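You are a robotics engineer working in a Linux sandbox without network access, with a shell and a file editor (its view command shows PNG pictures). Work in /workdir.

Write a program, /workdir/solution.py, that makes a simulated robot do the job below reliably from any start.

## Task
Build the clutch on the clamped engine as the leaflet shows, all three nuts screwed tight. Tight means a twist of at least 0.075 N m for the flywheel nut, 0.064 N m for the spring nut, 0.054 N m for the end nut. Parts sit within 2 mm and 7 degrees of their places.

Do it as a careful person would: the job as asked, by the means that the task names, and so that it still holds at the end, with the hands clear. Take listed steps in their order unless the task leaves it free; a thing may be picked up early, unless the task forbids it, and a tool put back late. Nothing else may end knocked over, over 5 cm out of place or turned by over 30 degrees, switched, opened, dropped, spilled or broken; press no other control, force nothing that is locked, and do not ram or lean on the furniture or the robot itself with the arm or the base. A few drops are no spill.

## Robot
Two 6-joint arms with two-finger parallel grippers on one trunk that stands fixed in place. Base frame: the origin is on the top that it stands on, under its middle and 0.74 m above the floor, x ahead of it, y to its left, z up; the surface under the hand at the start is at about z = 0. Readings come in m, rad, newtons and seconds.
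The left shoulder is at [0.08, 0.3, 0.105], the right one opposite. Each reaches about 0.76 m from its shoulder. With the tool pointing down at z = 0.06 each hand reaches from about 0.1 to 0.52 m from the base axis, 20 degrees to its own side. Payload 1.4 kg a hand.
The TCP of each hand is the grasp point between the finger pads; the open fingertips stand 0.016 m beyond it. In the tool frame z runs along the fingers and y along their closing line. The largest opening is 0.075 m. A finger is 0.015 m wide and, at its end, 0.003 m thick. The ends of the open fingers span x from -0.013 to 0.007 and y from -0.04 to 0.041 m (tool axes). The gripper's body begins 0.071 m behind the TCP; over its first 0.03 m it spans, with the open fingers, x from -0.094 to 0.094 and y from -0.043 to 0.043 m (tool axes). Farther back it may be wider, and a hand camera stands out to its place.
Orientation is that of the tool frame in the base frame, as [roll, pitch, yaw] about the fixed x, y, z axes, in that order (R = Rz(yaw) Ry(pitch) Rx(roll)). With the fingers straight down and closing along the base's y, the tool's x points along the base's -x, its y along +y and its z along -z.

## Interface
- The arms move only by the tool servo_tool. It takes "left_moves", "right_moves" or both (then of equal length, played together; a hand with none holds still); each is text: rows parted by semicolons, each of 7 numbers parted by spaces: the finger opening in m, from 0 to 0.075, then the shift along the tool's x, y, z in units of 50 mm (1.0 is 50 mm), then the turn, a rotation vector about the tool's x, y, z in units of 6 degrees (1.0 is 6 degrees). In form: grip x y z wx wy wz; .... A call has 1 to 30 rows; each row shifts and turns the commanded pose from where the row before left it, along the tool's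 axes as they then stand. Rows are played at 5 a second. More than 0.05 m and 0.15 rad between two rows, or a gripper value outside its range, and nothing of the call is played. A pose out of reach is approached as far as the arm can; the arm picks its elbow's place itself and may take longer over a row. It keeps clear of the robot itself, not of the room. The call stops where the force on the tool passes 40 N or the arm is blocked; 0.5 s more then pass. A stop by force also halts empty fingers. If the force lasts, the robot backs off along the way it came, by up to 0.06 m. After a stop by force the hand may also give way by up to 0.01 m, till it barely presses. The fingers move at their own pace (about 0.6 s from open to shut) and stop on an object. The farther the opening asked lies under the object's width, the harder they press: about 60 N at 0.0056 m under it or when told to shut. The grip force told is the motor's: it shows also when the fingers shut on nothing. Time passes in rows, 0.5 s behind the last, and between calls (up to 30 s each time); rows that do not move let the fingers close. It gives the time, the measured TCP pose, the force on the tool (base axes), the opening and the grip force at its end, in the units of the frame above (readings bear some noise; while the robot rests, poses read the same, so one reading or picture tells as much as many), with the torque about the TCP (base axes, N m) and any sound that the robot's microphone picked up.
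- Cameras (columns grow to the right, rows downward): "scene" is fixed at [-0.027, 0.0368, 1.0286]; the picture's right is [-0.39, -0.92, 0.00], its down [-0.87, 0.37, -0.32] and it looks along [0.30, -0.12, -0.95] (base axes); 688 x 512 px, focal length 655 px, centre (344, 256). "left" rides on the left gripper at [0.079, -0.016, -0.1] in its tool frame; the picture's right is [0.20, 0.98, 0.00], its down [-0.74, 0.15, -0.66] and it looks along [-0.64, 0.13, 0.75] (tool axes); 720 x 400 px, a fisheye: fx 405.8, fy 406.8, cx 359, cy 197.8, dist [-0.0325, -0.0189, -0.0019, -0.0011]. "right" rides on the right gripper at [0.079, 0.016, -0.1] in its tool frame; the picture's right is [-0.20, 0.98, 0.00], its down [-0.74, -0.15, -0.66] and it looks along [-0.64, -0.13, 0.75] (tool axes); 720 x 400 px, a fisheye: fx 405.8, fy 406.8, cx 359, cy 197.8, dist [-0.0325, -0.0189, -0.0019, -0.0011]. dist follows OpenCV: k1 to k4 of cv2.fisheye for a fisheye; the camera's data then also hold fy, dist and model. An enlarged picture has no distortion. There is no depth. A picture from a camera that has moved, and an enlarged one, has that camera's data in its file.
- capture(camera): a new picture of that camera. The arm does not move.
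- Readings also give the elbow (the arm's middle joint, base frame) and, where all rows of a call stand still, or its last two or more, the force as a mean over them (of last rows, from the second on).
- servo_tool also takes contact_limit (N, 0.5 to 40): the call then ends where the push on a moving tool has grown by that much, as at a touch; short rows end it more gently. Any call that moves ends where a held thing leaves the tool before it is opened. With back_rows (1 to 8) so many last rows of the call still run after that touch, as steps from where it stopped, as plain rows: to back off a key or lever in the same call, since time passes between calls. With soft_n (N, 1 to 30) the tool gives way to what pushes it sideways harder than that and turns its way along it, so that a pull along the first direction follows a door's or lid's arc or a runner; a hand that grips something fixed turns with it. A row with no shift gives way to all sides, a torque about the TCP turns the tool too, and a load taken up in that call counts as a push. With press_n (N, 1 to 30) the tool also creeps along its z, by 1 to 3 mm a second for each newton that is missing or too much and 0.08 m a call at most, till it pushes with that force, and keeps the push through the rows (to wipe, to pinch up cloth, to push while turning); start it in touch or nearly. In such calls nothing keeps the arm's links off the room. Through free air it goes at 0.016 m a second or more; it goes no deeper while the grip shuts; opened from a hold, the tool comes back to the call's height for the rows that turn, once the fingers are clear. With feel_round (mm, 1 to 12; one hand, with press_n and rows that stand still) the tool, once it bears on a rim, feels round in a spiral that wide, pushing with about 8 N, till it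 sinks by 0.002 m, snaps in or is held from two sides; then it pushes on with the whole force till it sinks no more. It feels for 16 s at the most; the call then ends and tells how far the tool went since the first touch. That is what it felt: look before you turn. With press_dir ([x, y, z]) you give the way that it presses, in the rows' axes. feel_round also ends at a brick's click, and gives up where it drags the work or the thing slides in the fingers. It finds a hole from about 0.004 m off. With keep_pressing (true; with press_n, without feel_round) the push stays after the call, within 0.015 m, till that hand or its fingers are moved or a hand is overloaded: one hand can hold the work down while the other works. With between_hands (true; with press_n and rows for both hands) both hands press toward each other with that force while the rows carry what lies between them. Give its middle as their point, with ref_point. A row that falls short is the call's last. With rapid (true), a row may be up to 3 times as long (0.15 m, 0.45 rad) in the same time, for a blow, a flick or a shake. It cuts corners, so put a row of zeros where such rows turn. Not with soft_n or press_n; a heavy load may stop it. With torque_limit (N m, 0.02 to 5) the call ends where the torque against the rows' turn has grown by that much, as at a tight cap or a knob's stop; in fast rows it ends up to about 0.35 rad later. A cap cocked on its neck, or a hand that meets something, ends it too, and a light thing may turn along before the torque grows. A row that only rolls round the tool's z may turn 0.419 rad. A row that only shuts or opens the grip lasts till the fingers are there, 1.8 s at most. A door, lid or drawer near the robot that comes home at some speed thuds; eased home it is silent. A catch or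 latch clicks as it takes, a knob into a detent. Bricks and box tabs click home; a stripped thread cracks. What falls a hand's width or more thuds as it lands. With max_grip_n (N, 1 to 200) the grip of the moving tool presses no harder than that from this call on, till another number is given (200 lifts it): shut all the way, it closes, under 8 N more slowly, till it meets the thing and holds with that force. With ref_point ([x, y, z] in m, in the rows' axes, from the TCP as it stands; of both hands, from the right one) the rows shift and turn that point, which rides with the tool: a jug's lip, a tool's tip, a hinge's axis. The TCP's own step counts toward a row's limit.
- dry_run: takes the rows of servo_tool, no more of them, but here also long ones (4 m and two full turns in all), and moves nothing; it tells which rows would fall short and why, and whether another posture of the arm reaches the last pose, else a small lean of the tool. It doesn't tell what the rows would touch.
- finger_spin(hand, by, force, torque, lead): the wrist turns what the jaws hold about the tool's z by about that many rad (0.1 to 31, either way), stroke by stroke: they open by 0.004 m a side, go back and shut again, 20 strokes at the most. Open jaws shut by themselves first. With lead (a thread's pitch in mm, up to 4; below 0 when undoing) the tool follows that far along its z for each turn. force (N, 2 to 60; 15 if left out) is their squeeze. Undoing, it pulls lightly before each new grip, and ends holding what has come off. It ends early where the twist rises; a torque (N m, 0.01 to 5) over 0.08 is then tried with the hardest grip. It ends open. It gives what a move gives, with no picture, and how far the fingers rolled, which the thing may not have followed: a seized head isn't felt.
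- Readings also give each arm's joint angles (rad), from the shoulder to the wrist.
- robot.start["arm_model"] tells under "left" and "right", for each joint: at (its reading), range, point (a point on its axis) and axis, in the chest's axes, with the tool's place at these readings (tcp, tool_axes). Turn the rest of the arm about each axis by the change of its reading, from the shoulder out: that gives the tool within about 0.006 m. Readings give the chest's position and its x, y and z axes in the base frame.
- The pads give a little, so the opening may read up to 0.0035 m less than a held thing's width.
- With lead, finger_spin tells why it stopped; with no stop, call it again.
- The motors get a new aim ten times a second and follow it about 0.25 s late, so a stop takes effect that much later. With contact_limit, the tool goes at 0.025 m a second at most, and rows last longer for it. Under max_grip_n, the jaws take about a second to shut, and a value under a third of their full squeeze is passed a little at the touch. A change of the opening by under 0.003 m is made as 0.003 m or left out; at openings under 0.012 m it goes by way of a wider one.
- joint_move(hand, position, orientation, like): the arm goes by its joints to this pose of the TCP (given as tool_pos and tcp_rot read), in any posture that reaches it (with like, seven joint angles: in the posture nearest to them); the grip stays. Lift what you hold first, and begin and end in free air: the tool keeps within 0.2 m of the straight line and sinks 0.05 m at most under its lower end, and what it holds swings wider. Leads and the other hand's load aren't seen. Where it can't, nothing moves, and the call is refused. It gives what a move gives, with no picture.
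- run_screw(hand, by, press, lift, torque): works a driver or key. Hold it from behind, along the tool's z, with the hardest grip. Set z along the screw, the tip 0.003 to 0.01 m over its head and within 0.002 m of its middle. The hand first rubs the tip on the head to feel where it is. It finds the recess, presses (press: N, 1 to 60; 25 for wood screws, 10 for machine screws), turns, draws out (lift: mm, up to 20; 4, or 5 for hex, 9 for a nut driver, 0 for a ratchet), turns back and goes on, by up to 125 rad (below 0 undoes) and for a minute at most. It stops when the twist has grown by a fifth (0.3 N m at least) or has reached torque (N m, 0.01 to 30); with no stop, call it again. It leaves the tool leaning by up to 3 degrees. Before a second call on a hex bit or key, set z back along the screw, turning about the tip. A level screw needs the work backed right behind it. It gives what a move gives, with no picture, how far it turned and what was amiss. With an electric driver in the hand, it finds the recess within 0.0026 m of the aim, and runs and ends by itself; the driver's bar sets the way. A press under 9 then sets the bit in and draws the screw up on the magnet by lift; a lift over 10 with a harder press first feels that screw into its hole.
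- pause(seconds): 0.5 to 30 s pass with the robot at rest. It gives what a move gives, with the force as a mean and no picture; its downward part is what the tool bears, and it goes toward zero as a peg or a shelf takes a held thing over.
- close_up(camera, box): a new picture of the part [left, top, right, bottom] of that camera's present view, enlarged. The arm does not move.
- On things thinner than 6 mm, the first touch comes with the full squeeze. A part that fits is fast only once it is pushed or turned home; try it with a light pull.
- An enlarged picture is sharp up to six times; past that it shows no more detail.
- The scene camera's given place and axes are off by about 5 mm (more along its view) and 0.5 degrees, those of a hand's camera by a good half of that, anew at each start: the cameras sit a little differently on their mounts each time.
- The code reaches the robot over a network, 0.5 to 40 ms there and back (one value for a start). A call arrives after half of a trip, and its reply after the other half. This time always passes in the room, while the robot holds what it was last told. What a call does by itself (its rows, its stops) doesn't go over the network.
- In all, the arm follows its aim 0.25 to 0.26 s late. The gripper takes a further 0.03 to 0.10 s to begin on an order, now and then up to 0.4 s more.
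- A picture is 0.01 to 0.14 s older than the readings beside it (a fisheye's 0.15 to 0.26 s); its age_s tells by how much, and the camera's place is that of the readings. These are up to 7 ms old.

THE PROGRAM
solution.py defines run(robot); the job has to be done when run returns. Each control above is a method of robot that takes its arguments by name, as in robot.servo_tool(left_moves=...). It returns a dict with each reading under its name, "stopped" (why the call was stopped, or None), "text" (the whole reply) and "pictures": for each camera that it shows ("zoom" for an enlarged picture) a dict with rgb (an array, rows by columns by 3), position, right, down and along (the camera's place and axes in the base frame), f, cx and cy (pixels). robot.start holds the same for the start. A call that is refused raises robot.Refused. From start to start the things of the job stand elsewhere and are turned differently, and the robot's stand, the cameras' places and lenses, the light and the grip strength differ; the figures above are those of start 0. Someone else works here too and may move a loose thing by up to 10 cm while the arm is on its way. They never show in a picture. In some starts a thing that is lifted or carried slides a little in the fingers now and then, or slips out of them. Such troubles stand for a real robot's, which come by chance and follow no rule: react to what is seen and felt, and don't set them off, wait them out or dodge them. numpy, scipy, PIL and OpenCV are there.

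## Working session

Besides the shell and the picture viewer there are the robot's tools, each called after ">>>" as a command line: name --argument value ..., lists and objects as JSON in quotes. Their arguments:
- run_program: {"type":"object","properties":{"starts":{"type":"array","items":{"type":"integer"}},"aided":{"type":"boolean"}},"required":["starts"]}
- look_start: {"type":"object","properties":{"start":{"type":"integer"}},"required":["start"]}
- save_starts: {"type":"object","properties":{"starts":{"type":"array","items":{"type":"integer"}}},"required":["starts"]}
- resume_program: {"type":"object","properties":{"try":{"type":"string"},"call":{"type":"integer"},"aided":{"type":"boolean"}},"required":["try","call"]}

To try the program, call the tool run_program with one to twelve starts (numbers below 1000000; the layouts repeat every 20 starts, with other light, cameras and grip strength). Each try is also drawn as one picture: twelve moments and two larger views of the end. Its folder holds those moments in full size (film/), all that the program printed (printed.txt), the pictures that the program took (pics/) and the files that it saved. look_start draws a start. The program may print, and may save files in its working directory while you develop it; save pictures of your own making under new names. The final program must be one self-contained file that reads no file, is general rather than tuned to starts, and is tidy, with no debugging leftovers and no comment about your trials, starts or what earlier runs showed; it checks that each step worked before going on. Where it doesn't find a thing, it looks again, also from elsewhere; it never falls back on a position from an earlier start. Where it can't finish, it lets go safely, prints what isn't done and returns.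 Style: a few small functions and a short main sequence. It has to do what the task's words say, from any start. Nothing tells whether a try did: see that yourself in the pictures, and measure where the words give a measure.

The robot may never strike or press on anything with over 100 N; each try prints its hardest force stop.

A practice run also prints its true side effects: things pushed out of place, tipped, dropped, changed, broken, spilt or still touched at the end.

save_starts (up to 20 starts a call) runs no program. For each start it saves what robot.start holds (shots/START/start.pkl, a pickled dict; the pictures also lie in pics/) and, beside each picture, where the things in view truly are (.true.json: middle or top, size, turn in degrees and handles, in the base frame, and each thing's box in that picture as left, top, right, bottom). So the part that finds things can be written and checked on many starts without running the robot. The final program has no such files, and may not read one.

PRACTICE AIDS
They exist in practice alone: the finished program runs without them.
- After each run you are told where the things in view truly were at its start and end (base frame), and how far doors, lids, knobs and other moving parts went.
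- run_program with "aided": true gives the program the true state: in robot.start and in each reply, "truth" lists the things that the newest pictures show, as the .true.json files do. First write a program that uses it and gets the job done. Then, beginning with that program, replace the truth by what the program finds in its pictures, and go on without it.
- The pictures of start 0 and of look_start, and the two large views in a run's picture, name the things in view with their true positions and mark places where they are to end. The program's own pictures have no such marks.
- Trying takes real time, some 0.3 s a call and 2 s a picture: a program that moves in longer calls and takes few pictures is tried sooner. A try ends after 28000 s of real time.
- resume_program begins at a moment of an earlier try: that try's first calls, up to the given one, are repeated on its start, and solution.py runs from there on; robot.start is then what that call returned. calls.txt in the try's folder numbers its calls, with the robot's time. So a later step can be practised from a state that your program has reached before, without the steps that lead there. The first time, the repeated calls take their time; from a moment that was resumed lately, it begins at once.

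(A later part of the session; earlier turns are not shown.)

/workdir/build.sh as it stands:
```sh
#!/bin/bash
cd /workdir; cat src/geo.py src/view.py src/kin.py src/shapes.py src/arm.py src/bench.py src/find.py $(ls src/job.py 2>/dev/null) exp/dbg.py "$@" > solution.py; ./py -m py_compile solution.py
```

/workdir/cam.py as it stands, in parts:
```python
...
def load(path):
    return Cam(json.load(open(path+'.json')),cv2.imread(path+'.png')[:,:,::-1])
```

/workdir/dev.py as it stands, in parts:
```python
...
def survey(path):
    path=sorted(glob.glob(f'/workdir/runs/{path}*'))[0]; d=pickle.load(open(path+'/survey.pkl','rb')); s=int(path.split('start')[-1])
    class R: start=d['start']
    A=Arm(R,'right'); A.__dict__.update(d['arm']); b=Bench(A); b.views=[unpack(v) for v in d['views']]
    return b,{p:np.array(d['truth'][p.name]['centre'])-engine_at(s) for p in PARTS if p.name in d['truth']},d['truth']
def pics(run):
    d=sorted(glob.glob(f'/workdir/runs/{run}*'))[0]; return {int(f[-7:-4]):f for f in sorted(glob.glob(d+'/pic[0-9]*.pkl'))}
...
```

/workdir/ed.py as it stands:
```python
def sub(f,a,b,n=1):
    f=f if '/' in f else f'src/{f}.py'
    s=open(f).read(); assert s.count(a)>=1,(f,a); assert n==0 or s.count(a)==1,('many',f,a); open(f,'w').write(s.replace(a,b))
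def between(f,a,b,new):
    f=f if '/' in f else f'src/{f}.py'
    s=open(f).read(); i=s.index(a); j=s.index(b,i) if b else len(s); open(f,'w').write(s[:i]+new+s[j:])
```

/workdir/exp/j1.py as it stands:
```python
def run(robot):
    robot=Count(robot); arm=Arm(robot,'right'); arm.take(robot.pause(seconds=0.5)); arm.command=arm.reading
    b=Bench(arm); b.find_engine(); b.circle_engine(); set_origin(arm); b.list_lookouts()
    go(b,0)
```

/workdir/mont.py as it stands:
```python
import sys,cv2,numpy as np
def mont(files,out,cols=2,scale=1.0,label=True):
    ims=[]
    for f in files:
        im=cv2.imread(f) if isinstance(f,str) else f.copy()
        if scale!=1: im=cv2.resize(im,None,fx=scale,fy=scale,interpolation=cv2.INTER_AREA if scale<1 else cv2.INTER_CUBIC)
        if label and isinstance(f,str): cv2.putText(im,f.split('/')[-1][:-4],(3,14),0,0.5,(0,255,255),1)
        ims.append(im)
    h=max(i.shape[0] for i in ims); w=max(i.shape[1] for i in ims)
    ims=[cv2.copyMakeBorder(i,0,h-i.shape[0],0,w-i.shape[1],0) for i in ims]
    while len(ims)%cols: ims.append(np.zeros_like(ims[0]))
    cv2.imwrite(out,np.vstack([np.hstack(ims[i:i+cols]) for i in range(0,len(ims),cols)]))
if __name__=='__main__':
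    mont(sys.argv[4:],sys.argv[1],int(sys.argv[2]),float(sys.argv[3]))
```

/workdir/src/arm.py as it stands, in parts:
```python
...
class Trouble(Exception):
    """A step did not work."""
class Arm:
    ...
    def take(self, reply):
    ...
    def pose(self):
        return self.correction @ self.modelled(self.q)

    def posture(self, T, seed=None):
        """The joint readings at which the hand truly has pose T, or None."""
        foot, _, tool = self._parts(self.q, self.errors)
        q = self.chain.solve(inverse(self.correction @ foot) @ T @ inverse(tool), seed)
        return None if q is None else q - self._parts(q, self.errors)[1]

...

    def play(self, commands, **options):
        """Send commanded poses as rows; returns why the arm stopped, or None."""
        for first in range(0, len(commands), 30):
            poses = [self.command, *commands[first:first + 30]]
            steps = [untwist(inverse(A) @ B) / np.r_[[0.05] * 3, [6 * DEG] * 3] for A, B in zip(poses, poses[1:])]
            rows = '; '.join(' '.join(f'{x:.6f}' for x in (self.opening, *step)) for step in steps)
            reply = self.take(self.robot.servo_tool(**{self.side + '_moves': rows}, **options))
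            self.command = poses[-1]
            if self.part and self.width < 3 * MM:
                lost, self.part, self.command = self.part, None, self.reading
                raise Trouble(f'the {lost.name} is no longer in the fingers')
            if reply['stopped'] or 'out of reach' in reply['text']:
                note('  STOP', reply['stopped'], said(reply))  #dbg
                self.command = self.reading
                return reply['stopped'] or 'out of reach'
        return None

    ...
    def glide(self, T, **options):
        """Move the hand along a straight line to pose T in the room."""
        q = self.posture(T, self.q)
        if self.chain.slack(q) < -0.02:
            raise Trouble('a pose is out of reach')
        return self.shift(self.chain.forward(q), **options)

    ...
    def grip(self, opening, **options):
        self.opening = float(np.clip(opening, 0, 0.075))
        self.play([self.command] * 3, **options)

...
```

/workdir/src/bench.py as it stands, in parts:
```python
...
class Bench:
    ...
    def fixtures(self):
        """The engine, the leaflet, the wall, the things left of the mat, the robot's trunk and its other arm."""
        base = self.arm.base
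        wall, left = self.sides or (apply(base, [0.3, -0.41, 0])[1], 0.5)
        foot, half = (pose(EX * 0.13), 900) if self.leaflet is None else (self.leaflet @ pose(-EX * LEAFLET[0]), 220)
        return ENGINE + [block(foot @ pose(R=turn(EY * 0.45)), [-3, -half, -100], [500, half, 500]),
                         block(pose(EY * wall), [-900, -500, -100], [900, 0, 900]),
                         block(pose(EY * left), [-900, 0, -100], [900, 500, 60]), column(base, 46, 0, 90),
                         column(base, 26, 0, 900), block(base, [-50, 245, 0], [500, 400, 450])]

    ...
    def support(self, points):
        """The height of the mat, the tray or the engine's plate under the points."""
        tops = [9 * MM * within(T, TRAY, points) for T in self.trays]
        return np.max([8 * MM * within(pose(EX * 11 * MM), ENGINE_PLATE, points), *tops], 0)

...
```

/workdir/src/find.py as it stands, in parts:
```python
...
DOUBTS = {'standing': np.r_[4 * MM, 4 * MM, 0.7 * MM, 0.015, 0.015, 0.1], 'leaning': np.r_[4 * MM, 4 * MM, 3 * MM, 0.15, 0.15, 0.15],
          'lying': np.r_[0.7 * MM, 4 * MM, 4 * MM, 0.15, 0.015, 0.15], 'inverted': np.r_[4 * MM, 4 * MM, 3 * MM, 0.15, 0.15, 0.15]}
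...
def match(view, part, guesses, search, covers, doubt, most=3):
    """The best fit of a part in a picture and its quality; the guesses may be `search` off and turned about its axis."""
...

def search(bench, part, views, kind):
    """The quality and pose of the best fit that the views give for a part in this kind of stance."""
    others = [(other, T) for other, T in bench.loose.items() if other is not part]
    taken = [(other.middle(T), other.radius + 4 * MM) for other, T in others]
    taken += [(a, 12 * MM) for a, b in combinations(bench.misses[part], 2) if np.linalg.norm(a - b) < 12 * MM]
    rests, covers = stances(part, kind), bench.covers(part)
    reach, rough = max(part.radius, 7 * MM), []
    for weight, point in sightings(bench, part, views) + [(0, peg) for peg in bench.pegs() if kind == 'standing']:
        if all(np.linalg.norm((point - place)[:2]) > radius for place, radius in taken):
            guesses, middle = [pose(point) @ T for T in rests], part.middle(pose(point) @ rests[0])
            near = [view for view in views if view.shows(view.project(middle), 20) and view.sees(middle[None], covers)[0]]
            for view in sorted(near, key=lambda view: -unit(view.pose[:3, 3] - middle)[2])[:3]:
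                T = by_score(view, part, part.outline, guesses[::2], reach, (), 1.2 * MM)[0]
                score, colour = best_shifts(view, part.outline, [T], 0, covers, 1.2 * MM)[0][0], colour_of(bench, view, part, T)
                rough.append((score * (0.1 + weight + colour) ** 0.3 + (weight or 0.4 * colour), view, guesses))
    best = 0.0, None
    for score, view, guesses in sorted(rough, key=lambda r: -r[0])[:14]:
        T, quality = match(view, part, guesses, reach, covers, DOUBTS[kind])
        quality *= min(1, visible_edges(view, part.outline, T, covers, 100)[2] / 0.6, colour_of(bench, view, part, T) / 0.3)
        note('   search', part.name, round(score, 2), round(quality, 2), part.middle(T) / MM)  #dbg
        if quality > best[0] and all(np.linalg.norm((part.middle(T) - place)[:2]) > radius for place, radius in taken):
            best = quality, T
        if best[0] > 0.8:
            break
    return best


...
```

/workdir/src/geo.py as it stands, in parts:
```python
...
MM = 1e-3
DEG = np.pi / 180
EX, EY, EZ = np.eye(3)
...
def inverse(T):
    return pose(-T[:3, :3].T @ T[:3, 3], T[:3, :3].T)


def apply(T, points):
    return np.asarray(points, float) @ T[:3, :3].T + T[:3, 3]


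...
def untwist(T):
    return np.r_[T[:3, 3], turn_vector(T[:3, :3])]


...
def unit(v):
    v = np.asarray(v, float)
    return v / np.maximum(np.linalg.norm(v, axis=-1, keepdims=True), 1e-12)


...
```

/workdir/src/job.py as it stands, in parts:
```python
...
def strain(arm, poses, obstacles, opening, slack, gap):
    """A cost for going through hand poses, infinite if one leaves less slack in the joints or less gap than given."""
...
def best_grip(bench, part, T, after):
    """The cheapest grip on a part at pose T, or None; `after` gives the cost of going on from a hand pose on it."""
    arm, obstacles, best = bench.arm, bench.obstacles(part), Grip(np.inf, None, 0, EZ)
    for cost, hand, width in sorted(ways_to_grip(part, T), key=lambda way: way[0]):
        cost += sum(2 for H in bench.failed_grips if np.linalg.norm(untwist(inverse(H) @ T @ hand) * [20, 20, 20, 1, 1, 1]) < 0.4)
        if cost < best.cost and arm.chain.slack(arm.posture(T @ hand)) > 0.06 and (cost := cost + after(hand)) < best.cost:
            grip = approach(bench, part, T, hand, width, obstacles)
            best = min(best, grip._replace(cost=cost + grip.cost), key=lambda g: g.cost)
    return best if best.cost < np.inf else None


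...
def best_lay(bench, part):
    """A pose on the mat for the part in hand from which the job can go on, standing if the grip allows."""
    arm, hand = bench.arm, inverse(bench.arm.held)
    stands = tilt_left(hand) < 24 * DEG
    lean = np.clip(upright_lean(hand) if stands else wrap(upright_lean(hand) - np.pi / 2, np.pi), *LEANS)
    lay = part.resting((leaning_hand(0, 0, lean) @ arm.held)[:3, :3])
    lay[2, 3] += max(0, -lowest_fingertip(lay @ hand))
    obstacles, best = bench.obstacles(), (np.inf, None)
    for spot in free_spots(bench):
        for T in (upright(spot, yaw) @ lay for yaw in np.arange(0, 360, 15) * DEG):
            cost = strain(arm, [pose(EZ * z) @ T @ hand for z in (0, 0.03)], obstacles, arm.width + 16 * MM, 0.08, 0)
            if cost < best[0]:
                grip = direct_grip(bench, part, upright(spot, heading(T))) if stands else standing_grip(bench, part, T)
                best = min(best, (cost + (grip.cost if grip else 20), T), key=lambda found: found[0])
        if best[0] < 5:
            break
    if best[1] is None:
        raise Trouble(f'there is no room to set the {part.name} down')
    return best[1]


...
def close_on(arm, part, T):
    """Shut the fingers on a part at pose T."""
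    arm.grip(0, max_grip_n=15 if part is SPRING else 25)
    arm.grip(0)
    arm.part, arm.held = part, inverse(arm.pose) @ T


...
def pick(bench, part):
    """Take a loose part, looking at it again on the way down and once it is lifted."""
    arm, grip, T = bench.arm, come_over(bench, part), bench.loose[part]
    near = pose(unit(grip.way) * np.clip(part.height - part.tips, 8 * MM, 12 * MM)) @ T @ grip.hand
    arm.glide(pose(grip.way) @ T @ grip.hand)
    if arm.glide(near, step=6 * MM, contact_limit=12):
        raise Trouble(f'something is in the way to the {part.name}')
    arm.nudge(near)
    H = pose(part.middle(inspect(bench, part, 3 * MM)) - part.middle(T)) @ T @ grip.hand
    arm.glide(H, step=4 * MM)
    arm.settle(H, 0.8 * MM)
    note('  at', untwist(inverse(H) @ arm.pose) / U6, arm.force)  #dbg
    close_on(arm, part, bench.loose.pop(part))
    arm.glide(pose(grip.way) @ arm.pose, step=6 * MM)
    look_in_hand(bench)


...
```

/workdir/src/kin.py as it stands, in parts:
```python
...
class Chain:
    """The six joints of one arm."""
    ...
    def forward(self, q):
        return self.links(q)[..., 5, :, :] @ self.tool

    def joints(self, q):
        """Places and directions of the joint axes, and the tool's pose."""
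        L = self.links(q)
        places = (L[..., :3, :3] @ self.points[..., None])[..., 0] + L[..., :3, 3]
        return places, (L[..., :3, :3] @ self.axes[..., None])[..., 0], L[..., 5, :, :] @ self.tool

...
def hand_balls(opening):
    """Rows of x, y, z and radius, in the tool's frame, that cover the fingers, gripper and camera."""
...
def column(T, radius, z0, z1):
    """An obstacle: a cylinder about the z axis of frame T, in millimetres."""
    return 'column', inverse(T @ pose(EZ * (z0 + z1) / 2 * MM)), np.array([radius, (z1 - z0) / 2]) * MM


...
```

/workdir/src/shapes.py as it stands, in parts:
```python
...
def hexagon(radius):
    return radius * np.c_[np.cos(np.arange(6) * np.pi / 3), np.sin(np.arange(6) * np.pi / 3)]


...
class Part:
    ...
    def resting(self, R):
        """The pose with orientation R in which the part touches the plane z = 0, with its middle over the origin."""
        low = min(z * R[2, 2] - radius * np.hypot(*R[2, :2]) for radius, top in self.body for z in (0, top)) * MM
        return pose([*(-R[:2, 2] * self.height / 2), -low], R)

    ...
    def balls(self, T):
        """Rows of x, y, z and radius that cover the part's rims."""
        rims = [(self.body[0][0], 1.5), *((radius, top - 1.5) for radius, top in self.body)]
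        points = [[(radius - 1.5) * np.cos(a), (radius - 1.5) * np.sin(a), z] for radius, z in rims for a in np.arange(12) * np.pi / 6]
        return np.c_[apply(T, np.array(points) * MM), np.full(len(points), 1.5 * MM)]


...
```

>>> run_program --starts '[0]' --aided true

```text
start 0: the program ran to its end; ended at 58 s after 1501 calls; force stops 0; side effects: none; picture: runs/031_start0/film.png
truly, at the start (base frame, m): brass collet middle [0.295, 0.071, 0.021], turned -65.0 degrees; blue flywheel middle [0.413, -0.06, 0.008], turned -106.0 degrees; pressure plate middle [0.295, 0.019, 0.019], turned 10.0 degrees; yellow clutch shoe middle [0.186, -0.234, 0.02], turned 26.0 degrees; clutch spring middle [0.256, 0.089, 0.005], turned -136.0 degrees; two-speed clutch bell middle [0.191, 0.039, 0.021], turned 110.0 degrees; large pinion middle [0.285, -0.249, 0.021], turned 126.0 degrees; small pinion middle [0.395, 0.019, 0.021], turned 160.0 degrees; flywheel nut middle [0.349, -0.423, 0.007], turned 171.0 degrees; spring nut middle [0.235, -0.241, 0.021], turned -99.0 degrees; end nut middle [0.345, 0.071, 0.022], turned -90.0 degrees; short coil spring middle [0.379, 0.238, 0.032], turned 120.0 degrees; thin spring collar middle [0.379, 0.288, 0.013], turned -90.0 degrees; thick spring collar middle [0.427, 0.288, 0.016], turned -90.0 degrees; long coil spring middle [0.427, 0.238, 0.034], turned -20.0 degrees; spring cup middle [0.379, 0.338, 0.015], turned -90.0 degrees
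truly, at the end (base frame, m): brass collet middle [0.295, 0.071, 0.021], turned -65.0 degrees; blue flywheel middle [0.413, -0.06, 0.008], turned -106.0 degrees; pressure plate middle [0.295, 0.019, 0.019], turned 10.0 degrees; yellow clutch shoe middle [0.186, -0.234, 0.02], turned 26.0 degrees; clutch spring middle [0.256, 0.089, 0.005], turned -136.0 degrees; two-speed clutch bell middle [0.191, 0.039, 0.021], turned 110.0 degrees; large pinion middle [0.285, -0.249, 0.021], turned 126.0 degrees; small pinion middle [0.395, 0.019, 0.021], turned 160.0 degrees; flywheel nut middle [0.349, -0.423, 0.007], turned 171.0 degrees; spring nut middle [0.235, -0.241, 0.021], turned -99.0 degrees; end nut middle [0.345, 0.071, 0.022], turned -90.0 degrees; short coil spring middle [0.379, 0.238, 0.032], turned 120.0 degrees; thin spring collar middle [0.379, 0.288, 0.013], turned -90.0 degrees; thick spring collar middle [0.427, 0.288, 0.016], turned -90.0 degrees; long coil spring middle [0.427, 0.238, 0.034], turned -20.0 degrees; spring cup middle [0.379, 0.338, 0.015], turned -90.0 degrees
```

```bash
cd /workdir; cat > /tmp/c.py <<'E'
from dev import *
import re,collections
out,model,chest=pickle.load(open('runs/031_start0/dry.pkl','rb'))
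c=collections.Counter(re.sub(r'[-\d.]+','N',t.split('\n')[0])[:200] for q,g,t in out)
for k,v in c.most_common(8): print(v,k)
for q,g,t in out[:200]:
    if 'body' in t: print(g,t[:600]); break
E
./py /tmp/c.py
```

```text
819 every row is in reach
260 right hand would fall short: row N (row N: the arm would meet the robot's body; short by N m and N rad; no clear posture reaches the last pose from here; it does with the tool turned by [N, N, N] rad 
113 right hand would fall short: row N, N (row N: the arm would meet the robot's body; short by N m and N rad; no clear posture reaches the last pose from here)
75 right hand would fall short: row N (row N: the arm would meet the robot's body; short by N m and N rad; no clear posture reaches the last pose from here)
75 right hand would fall short: row N, N (row N: the arm would meet the robot's body; short by N m and N rad; no clear posture reaches the last pose from here; it does with the tool turned by [N, N, N] r
61 right hand would fall short: row N, N, N (row N: the arm would meet the robot's body; short by N m and N rad; no clear posture reaches the last pose from here)
41 right hand would fall short: row N, N, N (row N: the arm would meet the robot's body; short by N m and N rad; no clear posture reaches the last pose from here; it does with the tool turned by [N, N, N
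19 right hand would fall short: row N, N, N, N (row N: the arm would meet the robot's body; short by N m and N rad; no clear posture reaches the last pose from here)
0.010335967048914707 right hand would fall short: row 12 (row 12: the arm would meet the robot's body; short by 0.013 m and 0.052 rad; no clear posture reaches the last pose from here; it does with the tool turned by [0.035, 0.262, 0.035] rad about the base axes)
```

```bash
cd /workdir; cat > /tmp/c.py <<'E'
from dev import *
import re,collections
out,model,chest=pickle.load(open('runs/031_start0/dry.pkl','rb'))
ch=Chain(model['right'],np.array(chest))
Q=np.array([o[0] for o in out]); G=np.array([o[1] for o in out])
bad=np.array([bool(re.search(r'short: row [\d, ]*12 ',o[2])) and 'body' in o[2] for o in out])
P=ch.forward(Q); r=np.linalg.norm(P[:,:2,3]-ch.points[0,:2],axis=1); near=r<0.24
for lo in np.arange(-0.03,0.07,0.005):
    m=(G>=lo)&(G<lo+0.005); print(round(lo,3),'near',(m&near).sum(),(bad&m&near).sum(),'trunk',(m&~near).sum(),(bad&m&~near).sum())
hand=hand_balls(0.04); C,R=ch.balls(Q,hand); places=ch.joints(Q)[0]
print(ch.points)
own=places[:,1,None]+(places[:,2]-places[:,1])[:,None]*np.linspace(0,0.8,8)[:,None]
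own=np.concatenate([own,places[:,:1],places[:,:1]-0.03*EZ],1)
D=np.linalg.norm(C[:,5:,None]-own[:,None],axis=-1)-R[5:,None]
for i in np.where(bad&(G>0.012))[0][:25]:
    k,j=np.unravel_index(D[i].argmin(),D[i].shape); print(round(G[i],3),P[i,:3,3],'ball',hand[k]*1000,'own',j,re.search(r'short by [^;]*',out[i][2])[0], out[i][2][28:50])
E
./py /tmp/c.py
```

```text
-0.03 near 50 47 trunk 20 19
-0.025 near 56 55 trunk 11 10
-0.02 near 56 49 trunk 15 14
-0.015 near 77 71 trunk 17 14
-0.01 near 91 75 trunk 9 7
-0.005 near 64 49 trunk 10 4
0.0 near 68 50 trunk 9 2
0.005 near 82 44 trunk 11 1
0.01 near 74 27 trunk 7 1
0.015 near 89 43 trunk 12 0
0.02 near 89 24 trunk 6 0
0.025 near 72 14 trunk 5 0
0.03 near 64 15 trunk 8 0
0.035 near 69 16 trunk 5 0
0.04 near 60 9 trunk 9 0
0.045 near 61 9 trunk 1 0
0.05 near 53 6 trunk 6 0
0.055 near 67 4 trunk 1 0
0.06 near 50 0 trunk 1 0
0.065 near 42 0 trunk 3 0
[[ 0.06 -0.3   0.06]
 [ 0.08 -0.3   0.11]
 [ 0.2  -0.3   0.34]
 [ 0.45 -0.3   0.36]
 [ 0.48 -0.3   0.29]
 [ 0.44 -0.3   0.25]]
0.048 [ 0.09 -0.14  0.03] ball [ -4.  32. -74.  14.] own 0 short by 0.004 m and 0.017 rad  row 12 (row 12: the a
0.025 [ 0.15 -0.39  0.03] ball [ -4. -32. -74.  14.] own 0 short by 0.018 m and 0.227 rad  row 12 (row 12: the a
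0.059 [ 0.04 -0.15  0.03] ball [ -4. -32. -74.  14.] own 0 short by 0.014 m and 0.017 rad  row 12 (row 12: the a
0.052 [ 0.06 -0.14  0.06] ball [ -4. -32. -74.  14.] own 0 short by 0.006 m and 0.0 rad  row 12 (row 12: the a
0.018 [ 0.08 -0.2   0.06] ball [ -3.55 -30.55 -50.    10.55] own 0 short by 0.029 m and 0.035 rad  row 12 (row 12: the a
0.029 [ 0.02 -0.12  0.06] ball [  86.   17. -109.   19.] own 2 short by 0.031 m and 0.262 rad  row 11, 12 (row 11: t
0.021 [ 0.09 -0.19  0.03] ball [ -4.  32. -74.  14.] own 0 short by 0.022 m and 0.262 rad  row 11, 12 (row 11: t
0.037 [ 0.12 -0.17  0.03] ball [ -4. -32. -74.  14.] own 0 short by 0.005 m and 0.017 rad  row 12 (row 12: the a
0.046 [ 0.1  -0.15  0.03] ball [ -4.  32. -74.  14.] own 0 short by 0.007 m and 0.052 rad  row 12 (row 12: the a
0.015 [ 0.18 -0.31  0.06] ball [ -4.  32. -74.  14.] own 0 short by 0.013 m and 0.087 rad  row 12 (row 12: the a
0.013 [ 0.13 -0.21  0.01] ball [ -4. -32. -74.  14.] own 0 short by 0.013 m and 0.017 rad  row 12 (row 12: the a
0.032 [ 0.08 -0.17  0.06] ball [ -4.5 -31.5 -62.   11.5] own 0 short by 0.022 m and 0.0 rad  row 12 (row 12: the a
0.033 [ 0.06 -0.16  0.01] ball [ -4. -32. -74.  14.] own 0 short by 0.011 m and 0.035 rad  row 12 (row 12: the a
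0.021 [ 0.15 -0.22  0.02] ball [  86.   17. -109.   19.] own 1 short by 0.011 m and 0.07 rad  row 12 (row 12: the a
0.04 [ 0.21 -0.4   0.01] ball [  86.   17. -109.   19.] own 0 short by 0.008 m and 0.017 rad  row 12 (row 12: the a
0.042 [ 0.01 -0.14  0.01] ball [ -4. -32. -74.  14.] own 0 short by 0.006 m and 0.017 rad  row 12 (row 12: the a
0.033 [ 0.1  -0.14  0.03] ball [-30.  32. -74.  14.] own 0 short by 0.004 m and 0.035 rad  row 12 (row 12: the a
0.048 [ 0.03 -0.15  0.01] ball [ -4.  32. -74.  14.] own 0 short by 0.021 m and 0.175 rad  row 10, 11, 12 (row 1
0.018 [ 0.15 -0.24  0.06] ball [ -3.55 -30.55 -50.    10.55] own 0 short by 0.004 m and 0.017 rad  row 12 (row 12: the a
0.019 [ 0.16 -0.16  0.02] ball [-30.  32. -74.  14.] own 0 short by 0.007 m and 0.105 rad  row 12 (row 12: the a
0.028 [ 0.14 -0.19  0.01] ball [-30. -32. -74.  14.] own 0 short by 0.015 m and 0.035 rad  row 12 (row 12: the a
0.012 [ 0.12 -0.19  0.03] ball [ -4. -32. -74.  14.] own 0 short by 0.02 m and 0.035 rad  row 12 (row 12: the a
0.022 [ 0.15 -0.23  0.03] ball [ -4.  32. -74.  14.] own 0 short by 0.016 m and 0.157 rad  row 12 (row 12: the a
0.017 [ 0.18 -0.27  0.06] ball [ -4.  32. -74.  14.] own 0 short by 0.008 m and 0.052 rad  row 12 (row 12: the a
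0.046 [ 0.1  -0.15  0.01] ball [ -4. -32. -74.  14.] own 0 short by 0.013 m and 0.0 rad  row 12 (row 12: the a
```

```bash
cd /workdir; cat > /tmp/d.py <<'E'
from dev import *
import re
from scipy.optimize import minimize
out,model,chest=pickle.load(open('runs/031_start0/dry.pkl','rb'))
ch=Chain(model['right'],np.array(chest))
Q=np.array([o[0] for o in out]); G=np.array([o[1] for o in out])
bad=np.array([bool(re.search(r'short: row [\d, ]*12 ',o[2])) and 'body' in o[2] for o in out])
use=np.array([('row 12 (' in o[2] or 'every row' in o[2] or b) for o,b in zip(out,bad)])
P=ch.forward(Q); places=ch.joints(Q)[0]
def segd(X,a,b):
    d=b-a; t=np.clip(((X-a)*d).sum(-1)/np.maximum((d*d).sum(-1),1e-9),0,1); return np.linalg.norm(X-a-t[...,None]*d,axis=-1)
def feats(x):
    h=np.linspace([x[0],0,x[1]],[x[2],0,x[3]],6)*MM; X=np.einsum('nij,kj->nki',P[:,:3,:3],h)+P[:,None,:3,3]
    return np.stack([segd(X,np.array([x[4],-300,x[5]])*MM,np.array([x[4],-300,x[6]])*MM).min(1)/MM-x[7],
      segd(X,places[:,1,None],places[:,2,None]).min(1)/MM-x[8],
      segd(X,np.array([x[9],0,x[10]])*MM,np.array([x[11],-300,x[10]])*MM).min(1)/MM-x[12],
      segd(X,np.zeros(3),EZ*0.9).min(1)/MM-x[13]],1)
def loss(x): 
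    g=feats(x).min(1); return np.logaddexp(0,np.where(bad,g,-g)/3)[use].sum()
best=None
rng=np.random.default_rng(0)
for k in range(6):
    x0=np.array([0,-40,-30,-150,70,50,110,120,90,0,105,60,70,100.])+rng.normal(0,15,14)*(k>0)
    r=minimize(loss,x0,method='BFGS',options=dict(eps=0.3,maxiter=150)); g=feats(r.x).min(1)
    print(round(r.fun),r.x.round(),'miss',(bad&(g>0)).sum(),'max',g[bad].max().round(),'false',(~bad&use&(g<0)).sum(),np.bincount(feats(r.x).argmin(1)[bad],minlength=4))
E
./py /tmp/d.py
```

```text
829 [ -15.  -66.  -16. -129.   26.   50.   59.  172.   90.  -18.   98.   60.   14.  104.] miss 109 max 42.0 false 112 [518   0  13 148]
832 [ -14.  -66.  -18. -132.   26.   62.   62.  172.   80.   -9.  111.   55.    6.  104.] miss 110 max 42.0 false 112 [521   0   6 152]
830 [ -14.  -66.  -17. -133.   26.   60.   57.  172.   80.  -33.  106.   66.   14.  104.] miss 110 max 42.0 false 113 [518   0  13 148]
817 [ -15.  -68.  -14. -130.   28.   57.   33.  172.   96.   -3.  117.   88.    7.  104.] miss 110 max 42.0 false 108 [517   0  11 151]
828 [ -14.  -67.  -15. -129.   25.   32.   58.  173.   95.  -54.  125.   74.    8.  104.] miss 111 max 42.0 false 108 [525   0   4 150]
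823 [ -14.  -67.  -15. -142.   28.   30.   60.  170.   91.   36.  131.   54.    4.  104.] miss 112 max 41.0 false 111 [517   0  11 151]
```

```bash
cd /workdir; cat > /tmp/d2.py <<'E'
from dev import *
import re
from scipy.optimize import minimize
out,model,chest=pickle.load(open('runs/031_start0/dry.pkl','rb'))
ch=Chain(model['right'],np.array(chest))
Q=np.array([o[0] for o in out]); G=np.array([o[1] for o in out])
bad=np.array([bool(re.search(r'short: row [\d, ]*12 ',o[2])) and 'body' in o[2] for o in out])
P=ch.forward(Q); places=ch.joints(Q)[0]
import matplotlib; matplotlib.use('Agg'); import matplotlib.pyplot as plt
fig,ax=plt.subplots(2,3,figsize=(15,11))
for a,(x,z) in zip(ax.ravel(),((0,0),(0,-70),(0,-130),(-44,-100),(-44,-170),(80,-100))):
    X=(P[:,:3,:3]@(np.array([x,0,z])*MM))+P[:,:3,3]
    a.scatter(X[~bad,0],X[~bad,1],c='g',s=6); a.scatter(X[bad,0],X[bad,1],c='r',s=6); a.set_title(f'{x} {z}'); a.set_aspect('equal'); a.grid()
plt.tight_layout(); plt.savefig('v/a.png',dpi=80)
E
./py /tmp/d2.py
```

```text
Traceback (most recent call last):
  File "/tmp/d2.py", line 9, in <module>
    import matplotlib; matplotlib.use('Agg'); import matplotlib.pyplot as plt
    ^^^^^^^^^^^^^^^^^
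ModuleNotFoundError: No module named 'matplotlib'
```

View /workdir/v/a.png

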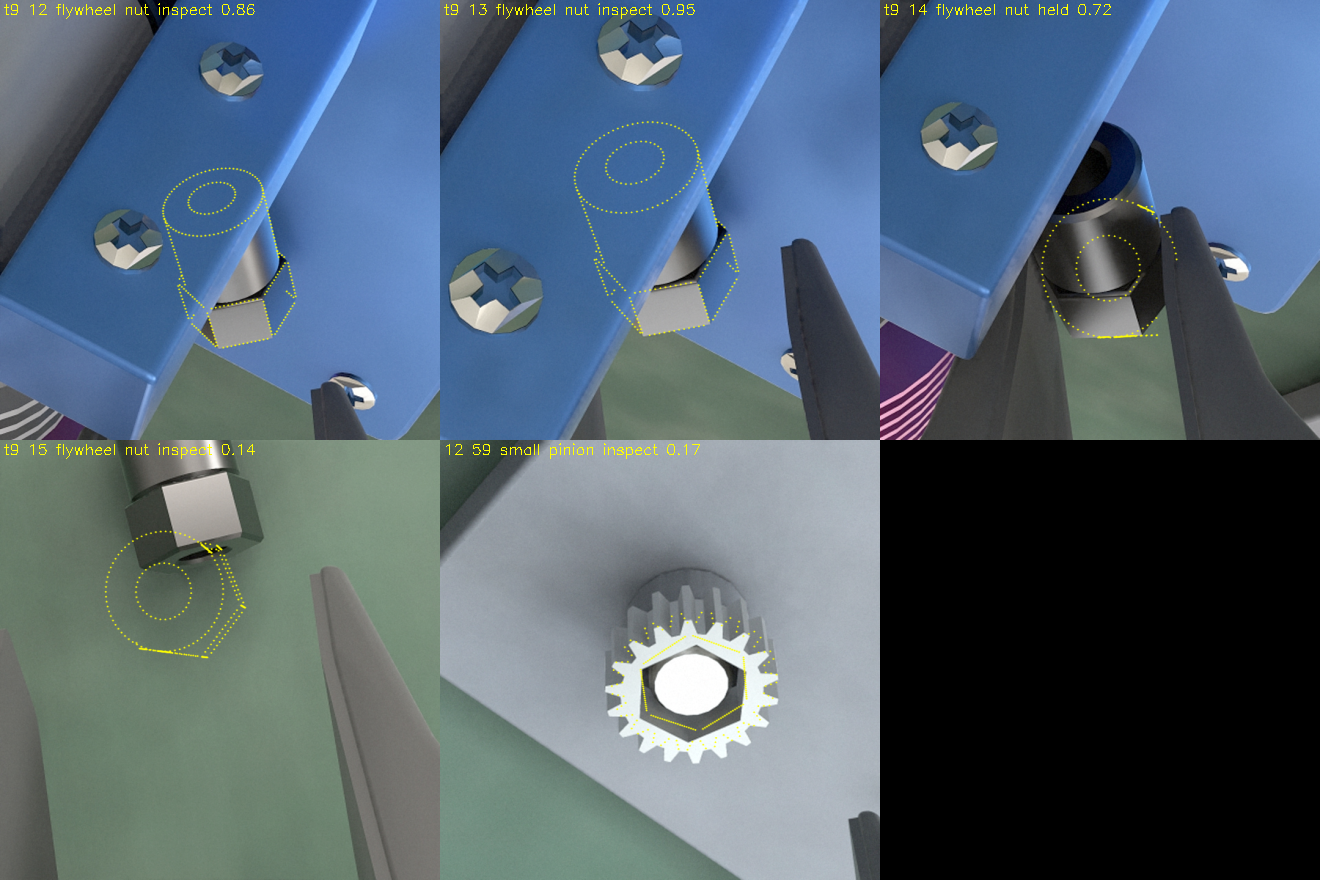

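```bash
cd /workdir; cat > /tmp/d.py <<'E'
from dev import *
import re
from scipy.optimize import minimize
out,model,chest=pickle.load(open('runs/031_start0/dry.pkl','rb'))
ch=Chain(model['right'],np.array(chest))
Q=np.array([o[0] for o in out]); G=np.array([o[1] for o in out])
bad=np.array([bool(re.search(r'short: row [\d, ]*12 ',o[2])) and 'body' in o[2] for o in out])
use=np.array([('every row' in o[2] or b) for o,b in zip(out,bad)]); print(use.sum())
Q,bad,G=Q[use],bad[use],G[use]
P=ch.forward(Q); places=ch.joints(Q)[0]/MM
def segd(X,a,b):
    d=b-a; t=np.clip(((X-a)*d).sum(-1)/np.maximum((d*d).sum(-1),1e-9),0,1); return np.linalg.norm(X-a-t[...,None]*d,axis=-1)
K=6
def feats(x):
    h=x[:4*K].reshape(K,4); X=np.einsum('nij,kj->nki',P[:,:3,:3],h[:,:3])+P[:,None,:3,3]/MM; y=x[4*K:]
    return np.stack([segd(X,np.array([y[0],-300,y[1]]),np.array([y[2],-300,y[3]]))-y[4],
      segd(X,places[:,1,None],places[:,2,None])-y[5], np.linalg.norm(X-places[:,1,None],axis=-1)-y[9],
      segd(X,EZ*-50,EZ*y[6])-y[7],segd(X,np.zeros(3),EZ*900)-y[8]],2)-h[:,3,None]
def loss(x): 
    f=feats(x).reshape(len(Q),-1); g=-2*np.log(np.exp(-f/2).sum(1)+1e-200); return np.logaddexp(0,np.where(bad,g,-g)/3).sum()
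rng=np.random.default_rng(0)
for k in range(4):
    x0=np.r_[80,16,-105,30, -85,0,-85,30, 0,0,-80,45, -44,0,-150,45, 0,0,-10,25, 40,0,-85,30, 50,20,50,60,90,45,50,60,30,50.]; x0=x0+rng.normal(0,10,len(x0))*(k>0)
    r=minimize(loss,x0,method='L-BFGS-B',options=dict(eps=0.05,maxiter=120)); F=feats(r.x); g=F.min((1,2))
    print(round(r.fun),r.x[:4*K].reshape(K,4).round().tolist(),r.x[4*K:].round(),'miss',(bad&(g>0)).sum(),'max',g[bad].max().round(),'false',(~bad&(g<0)).sum(),np.bincount(F.min(1).argmin(1)[bad],minlength=5),np.bincount(F.min(2).argmin(1)[bad],minlength=K))
E
./py /tmp/d.py
```

```text
1498
418 [[80.0, 22.0, -120.0, 23.0], [-68.0, 1.0, -87.0, 18.0], [-27.0, 1.0, -49.0, 74.0], [-54.0, 36.0, -171.0, 49.0], [-1.0, 19.0, -25.0, 15.0], [31.0, 11.0, -88.0, 16.0]] [  0. -45.   8. -31. 132.  40. -51.  86.  12.  10.] miss 79 max 23.0 false 66 [289 236   0  85  69] [148   0 502  23   0   6]
328 [[80.0, 23.0, -114.0, 12.0], [-73.0, 36.0, -75.0, 30.0], [-12.0, 27.0, -29.0, 37.0], [-43.0, -11.0, -108.0, 52.0], [-18.0, -33.0, -40.0, 36.0], [16.0, 13.0, -81.0, 15.0]] [ 14. -13.  13. -11. 127.  51.  70.  42.   9.  27.] miss 60 max 21.0 false 55 [316 211   0 146   6] [155  45 238  22 208  11]
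418 [[80.0, 22.0, -119.0, 26.0], [-73.0, -6.0, -67.0, 15.0], [-28.0, 1.0, -50.0, 78.0], [-53.0, 35.0, -167.0, 53.0], [-7.0, 12.0, -20.0, 19.0], [25.0, 15.0, -78.0, 11.0]] [  8. -42.  11. -24. 124.  37. -51.  83.   9.   6.] miss 79 max 24.0 false 67 [289 236   0  85  69] [149   0 506  24   0   0]
390 [[79.0, 22.0, -117.0, 19.0], [-76.0, 44.0, -120.0, 33.0], [-25.0, 1.0, -49.0, 69.0], [-30.0, -50.0, -194.0, 49.0], [1.0, 2.0, -9.0, 12.0], [31.0, 1.0, -88.0, 1.0]] [ 13. -18.  13. -17. 127.  44. -20.  68.  16.  14.] miss 67 max 20.0 false 65 [299 224   0  73  83] [151  32 473  23   0   0]
```

```bash
cd /workdir; cat > /tmp/st.py <<'E'
import re,glob,sys,collections,numpy as np
np.set_printoptions(precision=2,suppress=True,linewidth=200)
D=collections.defaultdict(list)
def nums(s): return [float(x) for x in re.findall(r'-?\d+\.?\d*(?:e-?\d+)?',s)]
names=['collet','flywheel','fnut','plate','shoe','spring','snut','bell','lpin','spin','enut','-']
for f in sorted(sum((glob.glob(f'runs/{r}*/log.txt') for r in sys.argv[1:]),[])):
    k=0
    for l in open(f):
        b=l.split('] ',1)[-1].strip(); n=names[k]
        if b.startswith('STATE'): k=int(b.split()[1])
        elif b.startswith('at ['): v=nums(b); D['at xy',n].append(np.hypot(v[0],v[1])); D['at z',n].append(v[2])
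        elif b.startswith('held'): D['held q',n].append(nums(b)[0])
        elif b.startswith('inspect'): D['inspect q',n].append(nums(b)[0])
        elif b.startswith('engine'): D['engine q',n].append(nums(b)[0])
        elif b.startswith('on shaft'):
            v=nums(b); n2=n if not(k==2 and 'blue' in b) else 'fly2'; D['shaft q',n2].append(v[0])
            if '<err' in b: D['shaft zerr',n2].append(nums(b.split('<err')[1])[2])
        elif b.startswith('pressed'): v=nums(b); D['press size',n].append(v[0]); D['press left',n].append(v[2]-v[1])
for key in sorted({k[0] for k in D}):
    print(key.ljust(10),' | '.join(f"{n[:5]} {min(v):.2f}/{np.median(v):.2f}/{max(v):.2f}" if 'q' not in key else f"{n[:5]} {min(v):.2f}/{np.percentile(v,10):.2f}" for (kk,n),v in D.items() if kk==key))
E
./py /tmp/st.py 029 030
```

```text
at xy      colle 0.37/0.49/0.79 | flywh 0.30/0.66/4.26 | fnut 0.12/0.61/1.65 | plate 0.17/0.31/0.66 | shoe 0.18/0.57/0.64 | sprin 0.09/0.50/1.54 | snut 0.30/0.60/1.86 | bell 0.23/0.54/1.09 | lpin 0.30/0.47/0.79 | spin 0.03/0.36/0.69 | enut 0.14/0.45/0.87
at z       colle -0.95/0.00/0.69 | flywh -6.94/-0.15/0.76 | fnut -1.36/0.10/0.61 | plate -0.47/0.31/1.07 | shoe -0.70/0.03/0.56 | sprin -0.83/-0.15/0.32 | snut -0.71/0.04/0.60 | bell -0.75/-0.14/0.88 | lpin -1.14/0.04/0.44 | spin -0.99/-0.03/1.20 | enut -0.93/-0.08/0.48
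engine q   colle 0.78/0.84 | flywh 0.82/0.83 | fnut 0.76/0.84 | plate 0.76/0.76 | shoe 0.77/0.80 | sprin 0.64/0.82 | snut 0.80/0.84 | bell 0.24/0.51 | lpin 0.75/0.80 | spin 0.70/0.79 | enut 0.71/0.78
held q     colle 0.89/0.97 | flywh 0.79/0.82 | fnut 0.72/0.81 | plate 0.68/0.79 | shoe 0.76/0.79 | sprin 0.66/0.72 | snut 0.84/0.87 | bell 0.70/0.75 | lpin 0.76/0.81 | spin 0.89/0.92 | enut 0.82/0.84
inspect q  colle 0.86/0.94 | flywh 0.00/0.74 | fnut 0.14/0.82 | plate 0.82/0.85 | shoe 0.82/0.88 | sprin 0.79/0.88 | snut 0.69/0.75 | bell 0.00/0.77 | lpin 0.82/0.85 | spin 0.17/0.93 | enut 0.72/0.73
press left colle -2.50/-0.60/1.40 | flywh -3.30/-0.20/5.80 | fnut -4.10/0.20/2.00 | plate -2.50/-0.75/6.00 | shoe -2.50/-0.20/7.30 | sprin -3.20/-0.65/4.70 | snut -2.60/-0.25/0.60 | bell -2.80/-0.40/5.00 | lpin -2.90/-0.55/0.40 | spin -2.30/-0.50/1.50 | enut -0.40/-0.15/0.10
press size colle 0.00/0.00/0.00 | flywh 0.00/0.00/1.00 | fnut 0.00/0.00/0.00 | plate 0.00/0.00/1.00 | shoe 0.00/0.00/1.00 | sprin 0.00/0.00/1.00 | snut 0.00/0.00/0.00 | bell 0.00/0.00/0.50 | lpin 0.00/0.00/0.00 | spin 0.00/0.00/0.00 | enut 0.00/0.00/0.00
shaft q    colle 0.73/0.73 | flywh 0.75/0.77 | fnut 0.90/0.91 | fly2 0.66/0.69 | plate 0.77/0.78 | shoe 0.72/0.77 | sprin 0.56/0.64 | snut 0.68/0.75 | bell 0.75/0.79 | lpin 0.80/0.85 | spin 0.86/0.90 | enut 0.72/0.81
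shaft zerr colle 0.40/0.50/0.70 | flywh -0.30/0.55/1.10 | fnut -0.10/0.60/1.00 | fly2 -0.70/0.15/1.40 | plate 0.10/0.60/1.20 | shoe -0.10/0.80/1.10 | sprin -0.10/0.55/1.20 | snut 0.20/0.55/1.70 | bell -0.30/0.20/0.40 | lpin 0.30/0.70/0.90 | spin 0.10/0.75/1.40 | enut -0.80/0.40/0.70
```

```bash
cd /workdir; for f in runs/029*/log.txt runs/030*/log.txt; do grep -B3 -A3 "pressed 1.0" $f | grep -v "held\|engine" | sed "s|^|${f:5:11} |" | cut -c1-170; done | head -90
```

```text
029_start0/ [351 809]   pressed 0 138.9 136.9 [1.1 0.5 1.7] <err 0.3 0.3 -0.7 yaw 0 z137 t1>
029_start0/ [352 812]   pressed 0 105.5 111.5 [3.2 2.  6.1] <err -0.1 0.1 -0.1 yaw -0 z111 t3>
029_start0/ [354 818]   pressed 0.5 105.5 111.5 [-1.9 -0.3  2.4] <err 0.3 0.1 -0.1 yaw -0 z111 t3>
029_start0/ [356 825]   pressed 1.0 105.5 111.4 [-3.8 -1.2 -0.4] <err 0.3 0.1 -0.2 yaw -0 z111 t3>
029_start0/ [360 827]   off [ 1.13 -2.49  6.44  2.38  2.09  0.22] <err 0.8 0.6 0.3 yaw 0 z111 t4>
029_start12 [405 827]   off [-0.74 -1.03 -0.37 -0.42  0.31  0.14] <err 1.9 0.5 -2.4 yaw 0 z117 t1>
029_start12 [408 832]   pressed 0 106.0 109.8 [1.3 1.9 6.7] <err 1.7 1.2 -2.7 yaw 0 z112 t0>
029_start12 [410 838]   pressed 0.5 106.0 109.6 [-2.3 -2.3  2.5] <err 3.1 0.7 -2.9 yaw 0 z112 t1>
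029_start12 [412 844]   pressed 1.0 106.0 104.2 [-0.1  1.1 -0.2] <err 1.8 1.4 -2.3 yaw 0 z106 t0>
029_start12 [413 845]   pressed 0 102.0 101.4 [1.5 0.  1. ] <err 1.7 1.8 -2.1 yaw 0 z104 t0>
029_start12 [417 847]   on shaft clutch spring 0.72 0.59 [  2.09   0.57  99.69   0.27   0.96 -32.09] z 102.0 <err 0.0 0.0 0.5 yaw 0 z102 t0>
029_start9/ [419 937]   off [-0.38 -0.02 -0.62  0.07  0.14 -0.12] <err -0.2 -0.3 0.3 yaw 0 z104 t1>
029_start9/ [420 939]   pressed 0 96.6 101.4 [3.2 1.2 6.2] <err 0.3 -0.1 -0.2 yaw 0 z101 t1>
029_start9/ [422 945]   pressed 0.5 96.6 101.2 [ 1.3 -0.6  3.4] <err -0.5 0.5 -0.4 yaw -0 z101 t0>
029_start9/ [424 951]   pressed 1.0 96.6 96.4 [2.4 0.9 1.8] <err 0.3 0.3 -0.2 yaw -0 z96 t1>
029_start9/ [428 954]   on shaft pressure plate 0.92 0.5 [ 0.17 -0.3  94.45 -0.06 -0.17 58.89] z 94.6 <err 0.0 0.0 1.0 yaw -0 z94 t0>
029_start9/ [428 954] STATE 04 call 428 real 568 cpu 107
030_start1/ [330 698]   off [ 0.65  0.26 -0.03  0.02 -0.1  -0.17] <err 0.1 0.3 -0.1 yaw 3 z105 t1>
030_start1/ [333 703]   pressed 0 96.5 101.8 [1.1 1.5 6.1] <err -0.3 -0.2 -0.8 yaw 4 z102 t0>
030_start1/ [335 709]   pressed 0.5 96.5 100.7 [ 0.7 -0.2  2.2] <err -0.5 -0.2 -0.9 yaw 4 z101 t0>
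030_start1/ [337 715]   pressed 1.0 96.5 96.7 [0.7 0.5 1.2] <err -0.5 -0.3 0.1 yaw 4 z96 t1>
030_start1/ [341 718]   on shaft pressure plate 0.85 0.67 [  -0.56   -0.23   94.62    0.43   -0.27 -108.05] z 94.0 <err 0.0 0.0 0.4 yaw -0 z94 t0>
030_start1/ [341 718] STATE 04 call 341 real 487 cpu 80
030_start15 [432 846]   off [ 0.09  0.38 -1.46 -0.12 -0.39  0.35] <err 0.6 0.2 0.4 yaw 0 z104 t0>
030_start15 [433 848]   pressed 0 97.0 102.9 [3.7 1.6 5.9] <err -0.1 0.4 0.3 yaw 0 z102 t0>
030_start15 [435 854]   pressed 0.5 97.0 102.9 [1.9 2.2 5.3] <err -0.2 0.5 0.3 yaw 1 z102 t1>
030_start15 [437 860]   pressed 1.0 97.0 102.7 [0.1 0.8 4.9] <err 0.2 -0.1 0.1 yaw 1 z102 t0>
030_start15 [441 862]   off [ 0.92 -0.81  0.62  0.05  0.4  -0.12] <err 0.3 0.0 0.5 yaw 0 z106 t1>
030_start4/ [398 822]   pressed 0 138.9 137.6 [1.4 1.5 1.2] <err 1.1 0.8 -0.0 yaw 0 z137 t3>
030_start4/ [399 825]   pressed 0 105.5 112.7 [2.1 0.9 6.8] <err 1.0 0.2 0.1 yaw -1 z112 t3>
030_start4/ [401 831]   pressed 0.5 105.5 112.8 [4.1 2.7 5.5] <err 0.5 -0.5 0.2 yaw 0 z112 t3>
030_start4/ [403 838]   pressed 1.0 105.5 112.4 [0.9 1.4 5.1] <err 1.2 -0.7 -0.2 yaw 0 z112 t3>
030_start4/ [407 840]   off [ 1.26  2.79  7.22  1.03 -0.72 -0.15] <err 0.8 0.2 0.1 yaw 0 z112 t3>
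030_start6/ [184 345]   pressed 0 138.9 137.6 [2.9 1.9 1.5] <err -0.2 0.3 -0.4 yaw 1 z138 t0>
030_start6/ [185 349]   pressed 0 85.9 91.6 [1.7 1.  6.9] <err -0.6 0.6 -0.4 yaw -2 z92 t1>
030_start6/ [187 355]   pressed 0.5 85.9 91.7 [2.2 1.1 5. ] <err -0.4 0.5 -0.3 yaw -3 z92 t1>
030_start6/ [189 361]   pressed 1.0 85.9 91.6 [3.1 1.8 6.7] <err -0.6 -0.0 -0.4 yaw -2 z92 t1>
030_start6/ [193 364]   on shaft blue flywheel 0.84 0.52 [   0.29   -0.53   85.95    0.09    0.01 -118.43] z 86.0 <err 0.0 1.0 0.0 yaw 2 z86 t0>
030_start6/ [193 364] STATE 02 call 193 real 327 cpu 86
```

```bash
cd /workdir; for f in runs/029*/log.txt runs/030*/log.txt; do sed -n '/STATE 07/,/STATE 08/p' $f | grep "engine\|  off" | awk '{printf "%s ", ($3=="engine")?$4:"|"}'; echo $f; done
```

```text
0.86 | 0.85 | 0.84 runs/029_start0/log.txt
0.85 | 0.85 runs/029_start12/log.txt
0.57 | 0.51 | 0.86 runs/029_start15/log.txt
0.84 | 0.83 | 0.84 | 0.86 runs/029_start9/log.txt
0.82 | 0.82 | 0.88 runs/030_start1/log.txt
0.31 | 0.33 | 0.24 | 0.85 runs/030_start15/log.txt
0.87 | 0.87 | 0.93 runs/030_start2/log.txt
0.84 | 0.85 | 0.84 runs/030_start4/log.txt
0.93 | 0.93 | 0.91 runs/030_start5/log.txt
0.87 | 0.86 | 0.9 runs/030_start6/log.txt
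```

```bash
cd /workdir; cat > /tmp/e.py <<'E'
from ed import *
sub('arm',"""    def play(self, commands, **options):
        \"\"\"Send commanded poses as rows; returns why the arm stopped, or None.\"\"\"
        for first in range(0, len(commands), 30):
            poses = [self.command, *commands[first:first + 30]]
            steps = [untwist(inverse(A) @ B) / np.r_[[0.05] * 3, [6 * DEG] * 3] for A, B in zip(poses, poses[1:])]
            rows = '; '.join(' '.join(f'{x:.6f}' for x in (self.opening, *step)) for step in steps)
            reply = self.take(self.robot.servo_tool(**{self.side + '_moves': rows}, **options))
            self.command = poses[-1]
""","""    def rows(self, commands, opening):
        \"\"\"The argument that takes the commanded pose through these poses.\"\"\"
        steps = [untwist(inverse(A) @ B) / np.r_[[0.05] * 3, [6 * DEG] * 3] for A, B in zip([self.command, *commands], commands)]
        return {self.side + '_moves': '; '.join(' '.join(f'{x:.6f}' for x in (opening, *step)) for step in steps)}

    def may_go(self, above, T, opening):
        \"\"\"Whether the robot, which keeps off its own shoulder, would take the hand from `above` to T with room to spare.\"\"\"
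        inward = (apply(self.base, self.chain.points[0]) - T[:3, 3]) * [1, 1, 0]
        if np.linalg.norm(inward) > 0.25:
            return True
        first, last = (self.posture(pose(5 * MM * unit(inward)) @ H) for H in (above, T))
        if first is None or last is None:
            return False
        commands = self.chain.forward(np.r_[np.linspace(self.q, first, 12), [last]])
        text = self.robot.dry_run(**self.rows(commands, opening))['text']
        return '12 (row' not in text and '13 (row' not in text

    def play(self, commands, **options):
        \"\"\"Send commanded poses as rows; returns why the arm stopped, or None.\"\"\"
        for first in range(0, len(commands), 30):
            reply = self.take(self.robot.servo_tool(**self.rows(commands[first:first + 30], self.opening), **options))
            self.command = commands[:first + 30][-1]
""")
sub('job',"""            best = min(best, grip._replace(cost=cost + grip.cost), key=lambda g: g.cost)
    return best if""","""            if cost + grip.cost < best.cost and arm.may_go(pose(grip.way) @ T @ hand, T @ hand, grip.opening):
                best = grip._replace(cost=cost + grip.cost)
    return best if""")
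sub('job',"""            cost = strain(arm, [pose(EZ * z) @ T @ hand for z in (0, 0.03)], obstacles, arm.width + 16 * MM, 0.08, 0)
            if cost < best[0]:
""","""            poses, opening = [pose(EZ * z) @ T @ hand for z in (0.03, 0)], arm.width + 16 * MM
            cost = strain(arm, poses, obstacles, opening, 0.08, 0)
            if cost < best[0] and arm.may_go(*poses, opening):
""")
sub('bench',"column(base, 46, 0, 90),\n                         column(base, 26, 0, 900)","column(base, 61, 0, 105),\n                         column(base, 41, 0, 900)")
sub('job',"contact_limit=12","contact_limit=18")
sub('job',"    close_on(arm, part, bench.loose.pop(part))\n","""    if np.linalg.norm((arm.pose - H)[:3, 3] * [1, 1, 0.7]) > 3.5 * MM:
        arm.glide(pose(grip.way) @ arm.pose, step=6 * MM)
        raise Trouble(f'the fingers do not get round the {part.name}')
    close_on(arm, part, bench.loose.pop(part))
""")
sub('find',"""def search(bench, part, views, kind):""","""def on_support(bench, view, part, T):
    \"\"\"The pose T of a part; but if it would cut into a tray or the engine's plate, the pose on top that looks the same.\"\"\"
    middle, eye = part.middle(T), view.pose[:3, 3]
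    top = bench.support(middle + np.c_[hexagon(part.radius - 2 * MM), np.zeros(6)]).max()
    rise = top + part.middle(part.resting(T[:3, :3]))[2] - middle[2]
    return pose((eye - middle) * rise / (eye - middle)[2]) @ T if rise > 5 * MM else T


def search(bench, part, views, kind):""")
sub('find',"""        T, quality = match(view, part, guesses, reach, covers, DOUBTS[kind])
""","""        T, quality = match(view, part, guesses, reach, covers, DOUBTS[kind])
        if kind != 'leaning' and (raised := on_support(bench, view, part, T)) is not T:
            T, quality = match(view, part, [raised], 2 * MM, covers, DOUBTS[kind])
""")
sub('dev.py',"    class R: start=d['start']\n","    class R:\n        start=d['start']\n        def dry_run(**k): return {'text':''}\n") if False else sub('./dev.py',"    class R: start=d['start']\n","    class R:\n        start=d['start']\n        def dry_run(**k): return {'text':''}\n")
E
./py /tmp/e.py; ./build.sh exp/j1.py; TMO=200 ./py /tmp/p.py 024_start15 2>&1 | tail -3; ls runs | grep 024
```

```text
flywheel nut grip 0.72 lean 20 open 0.028 [0.   0.   0.06]
     aside 0.0 at [ 1.33 -1.33 10.68]
      t 34.2
024_start12
024_start15
024_start16
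024_start19
024_start3
024_start8
024_start9
```

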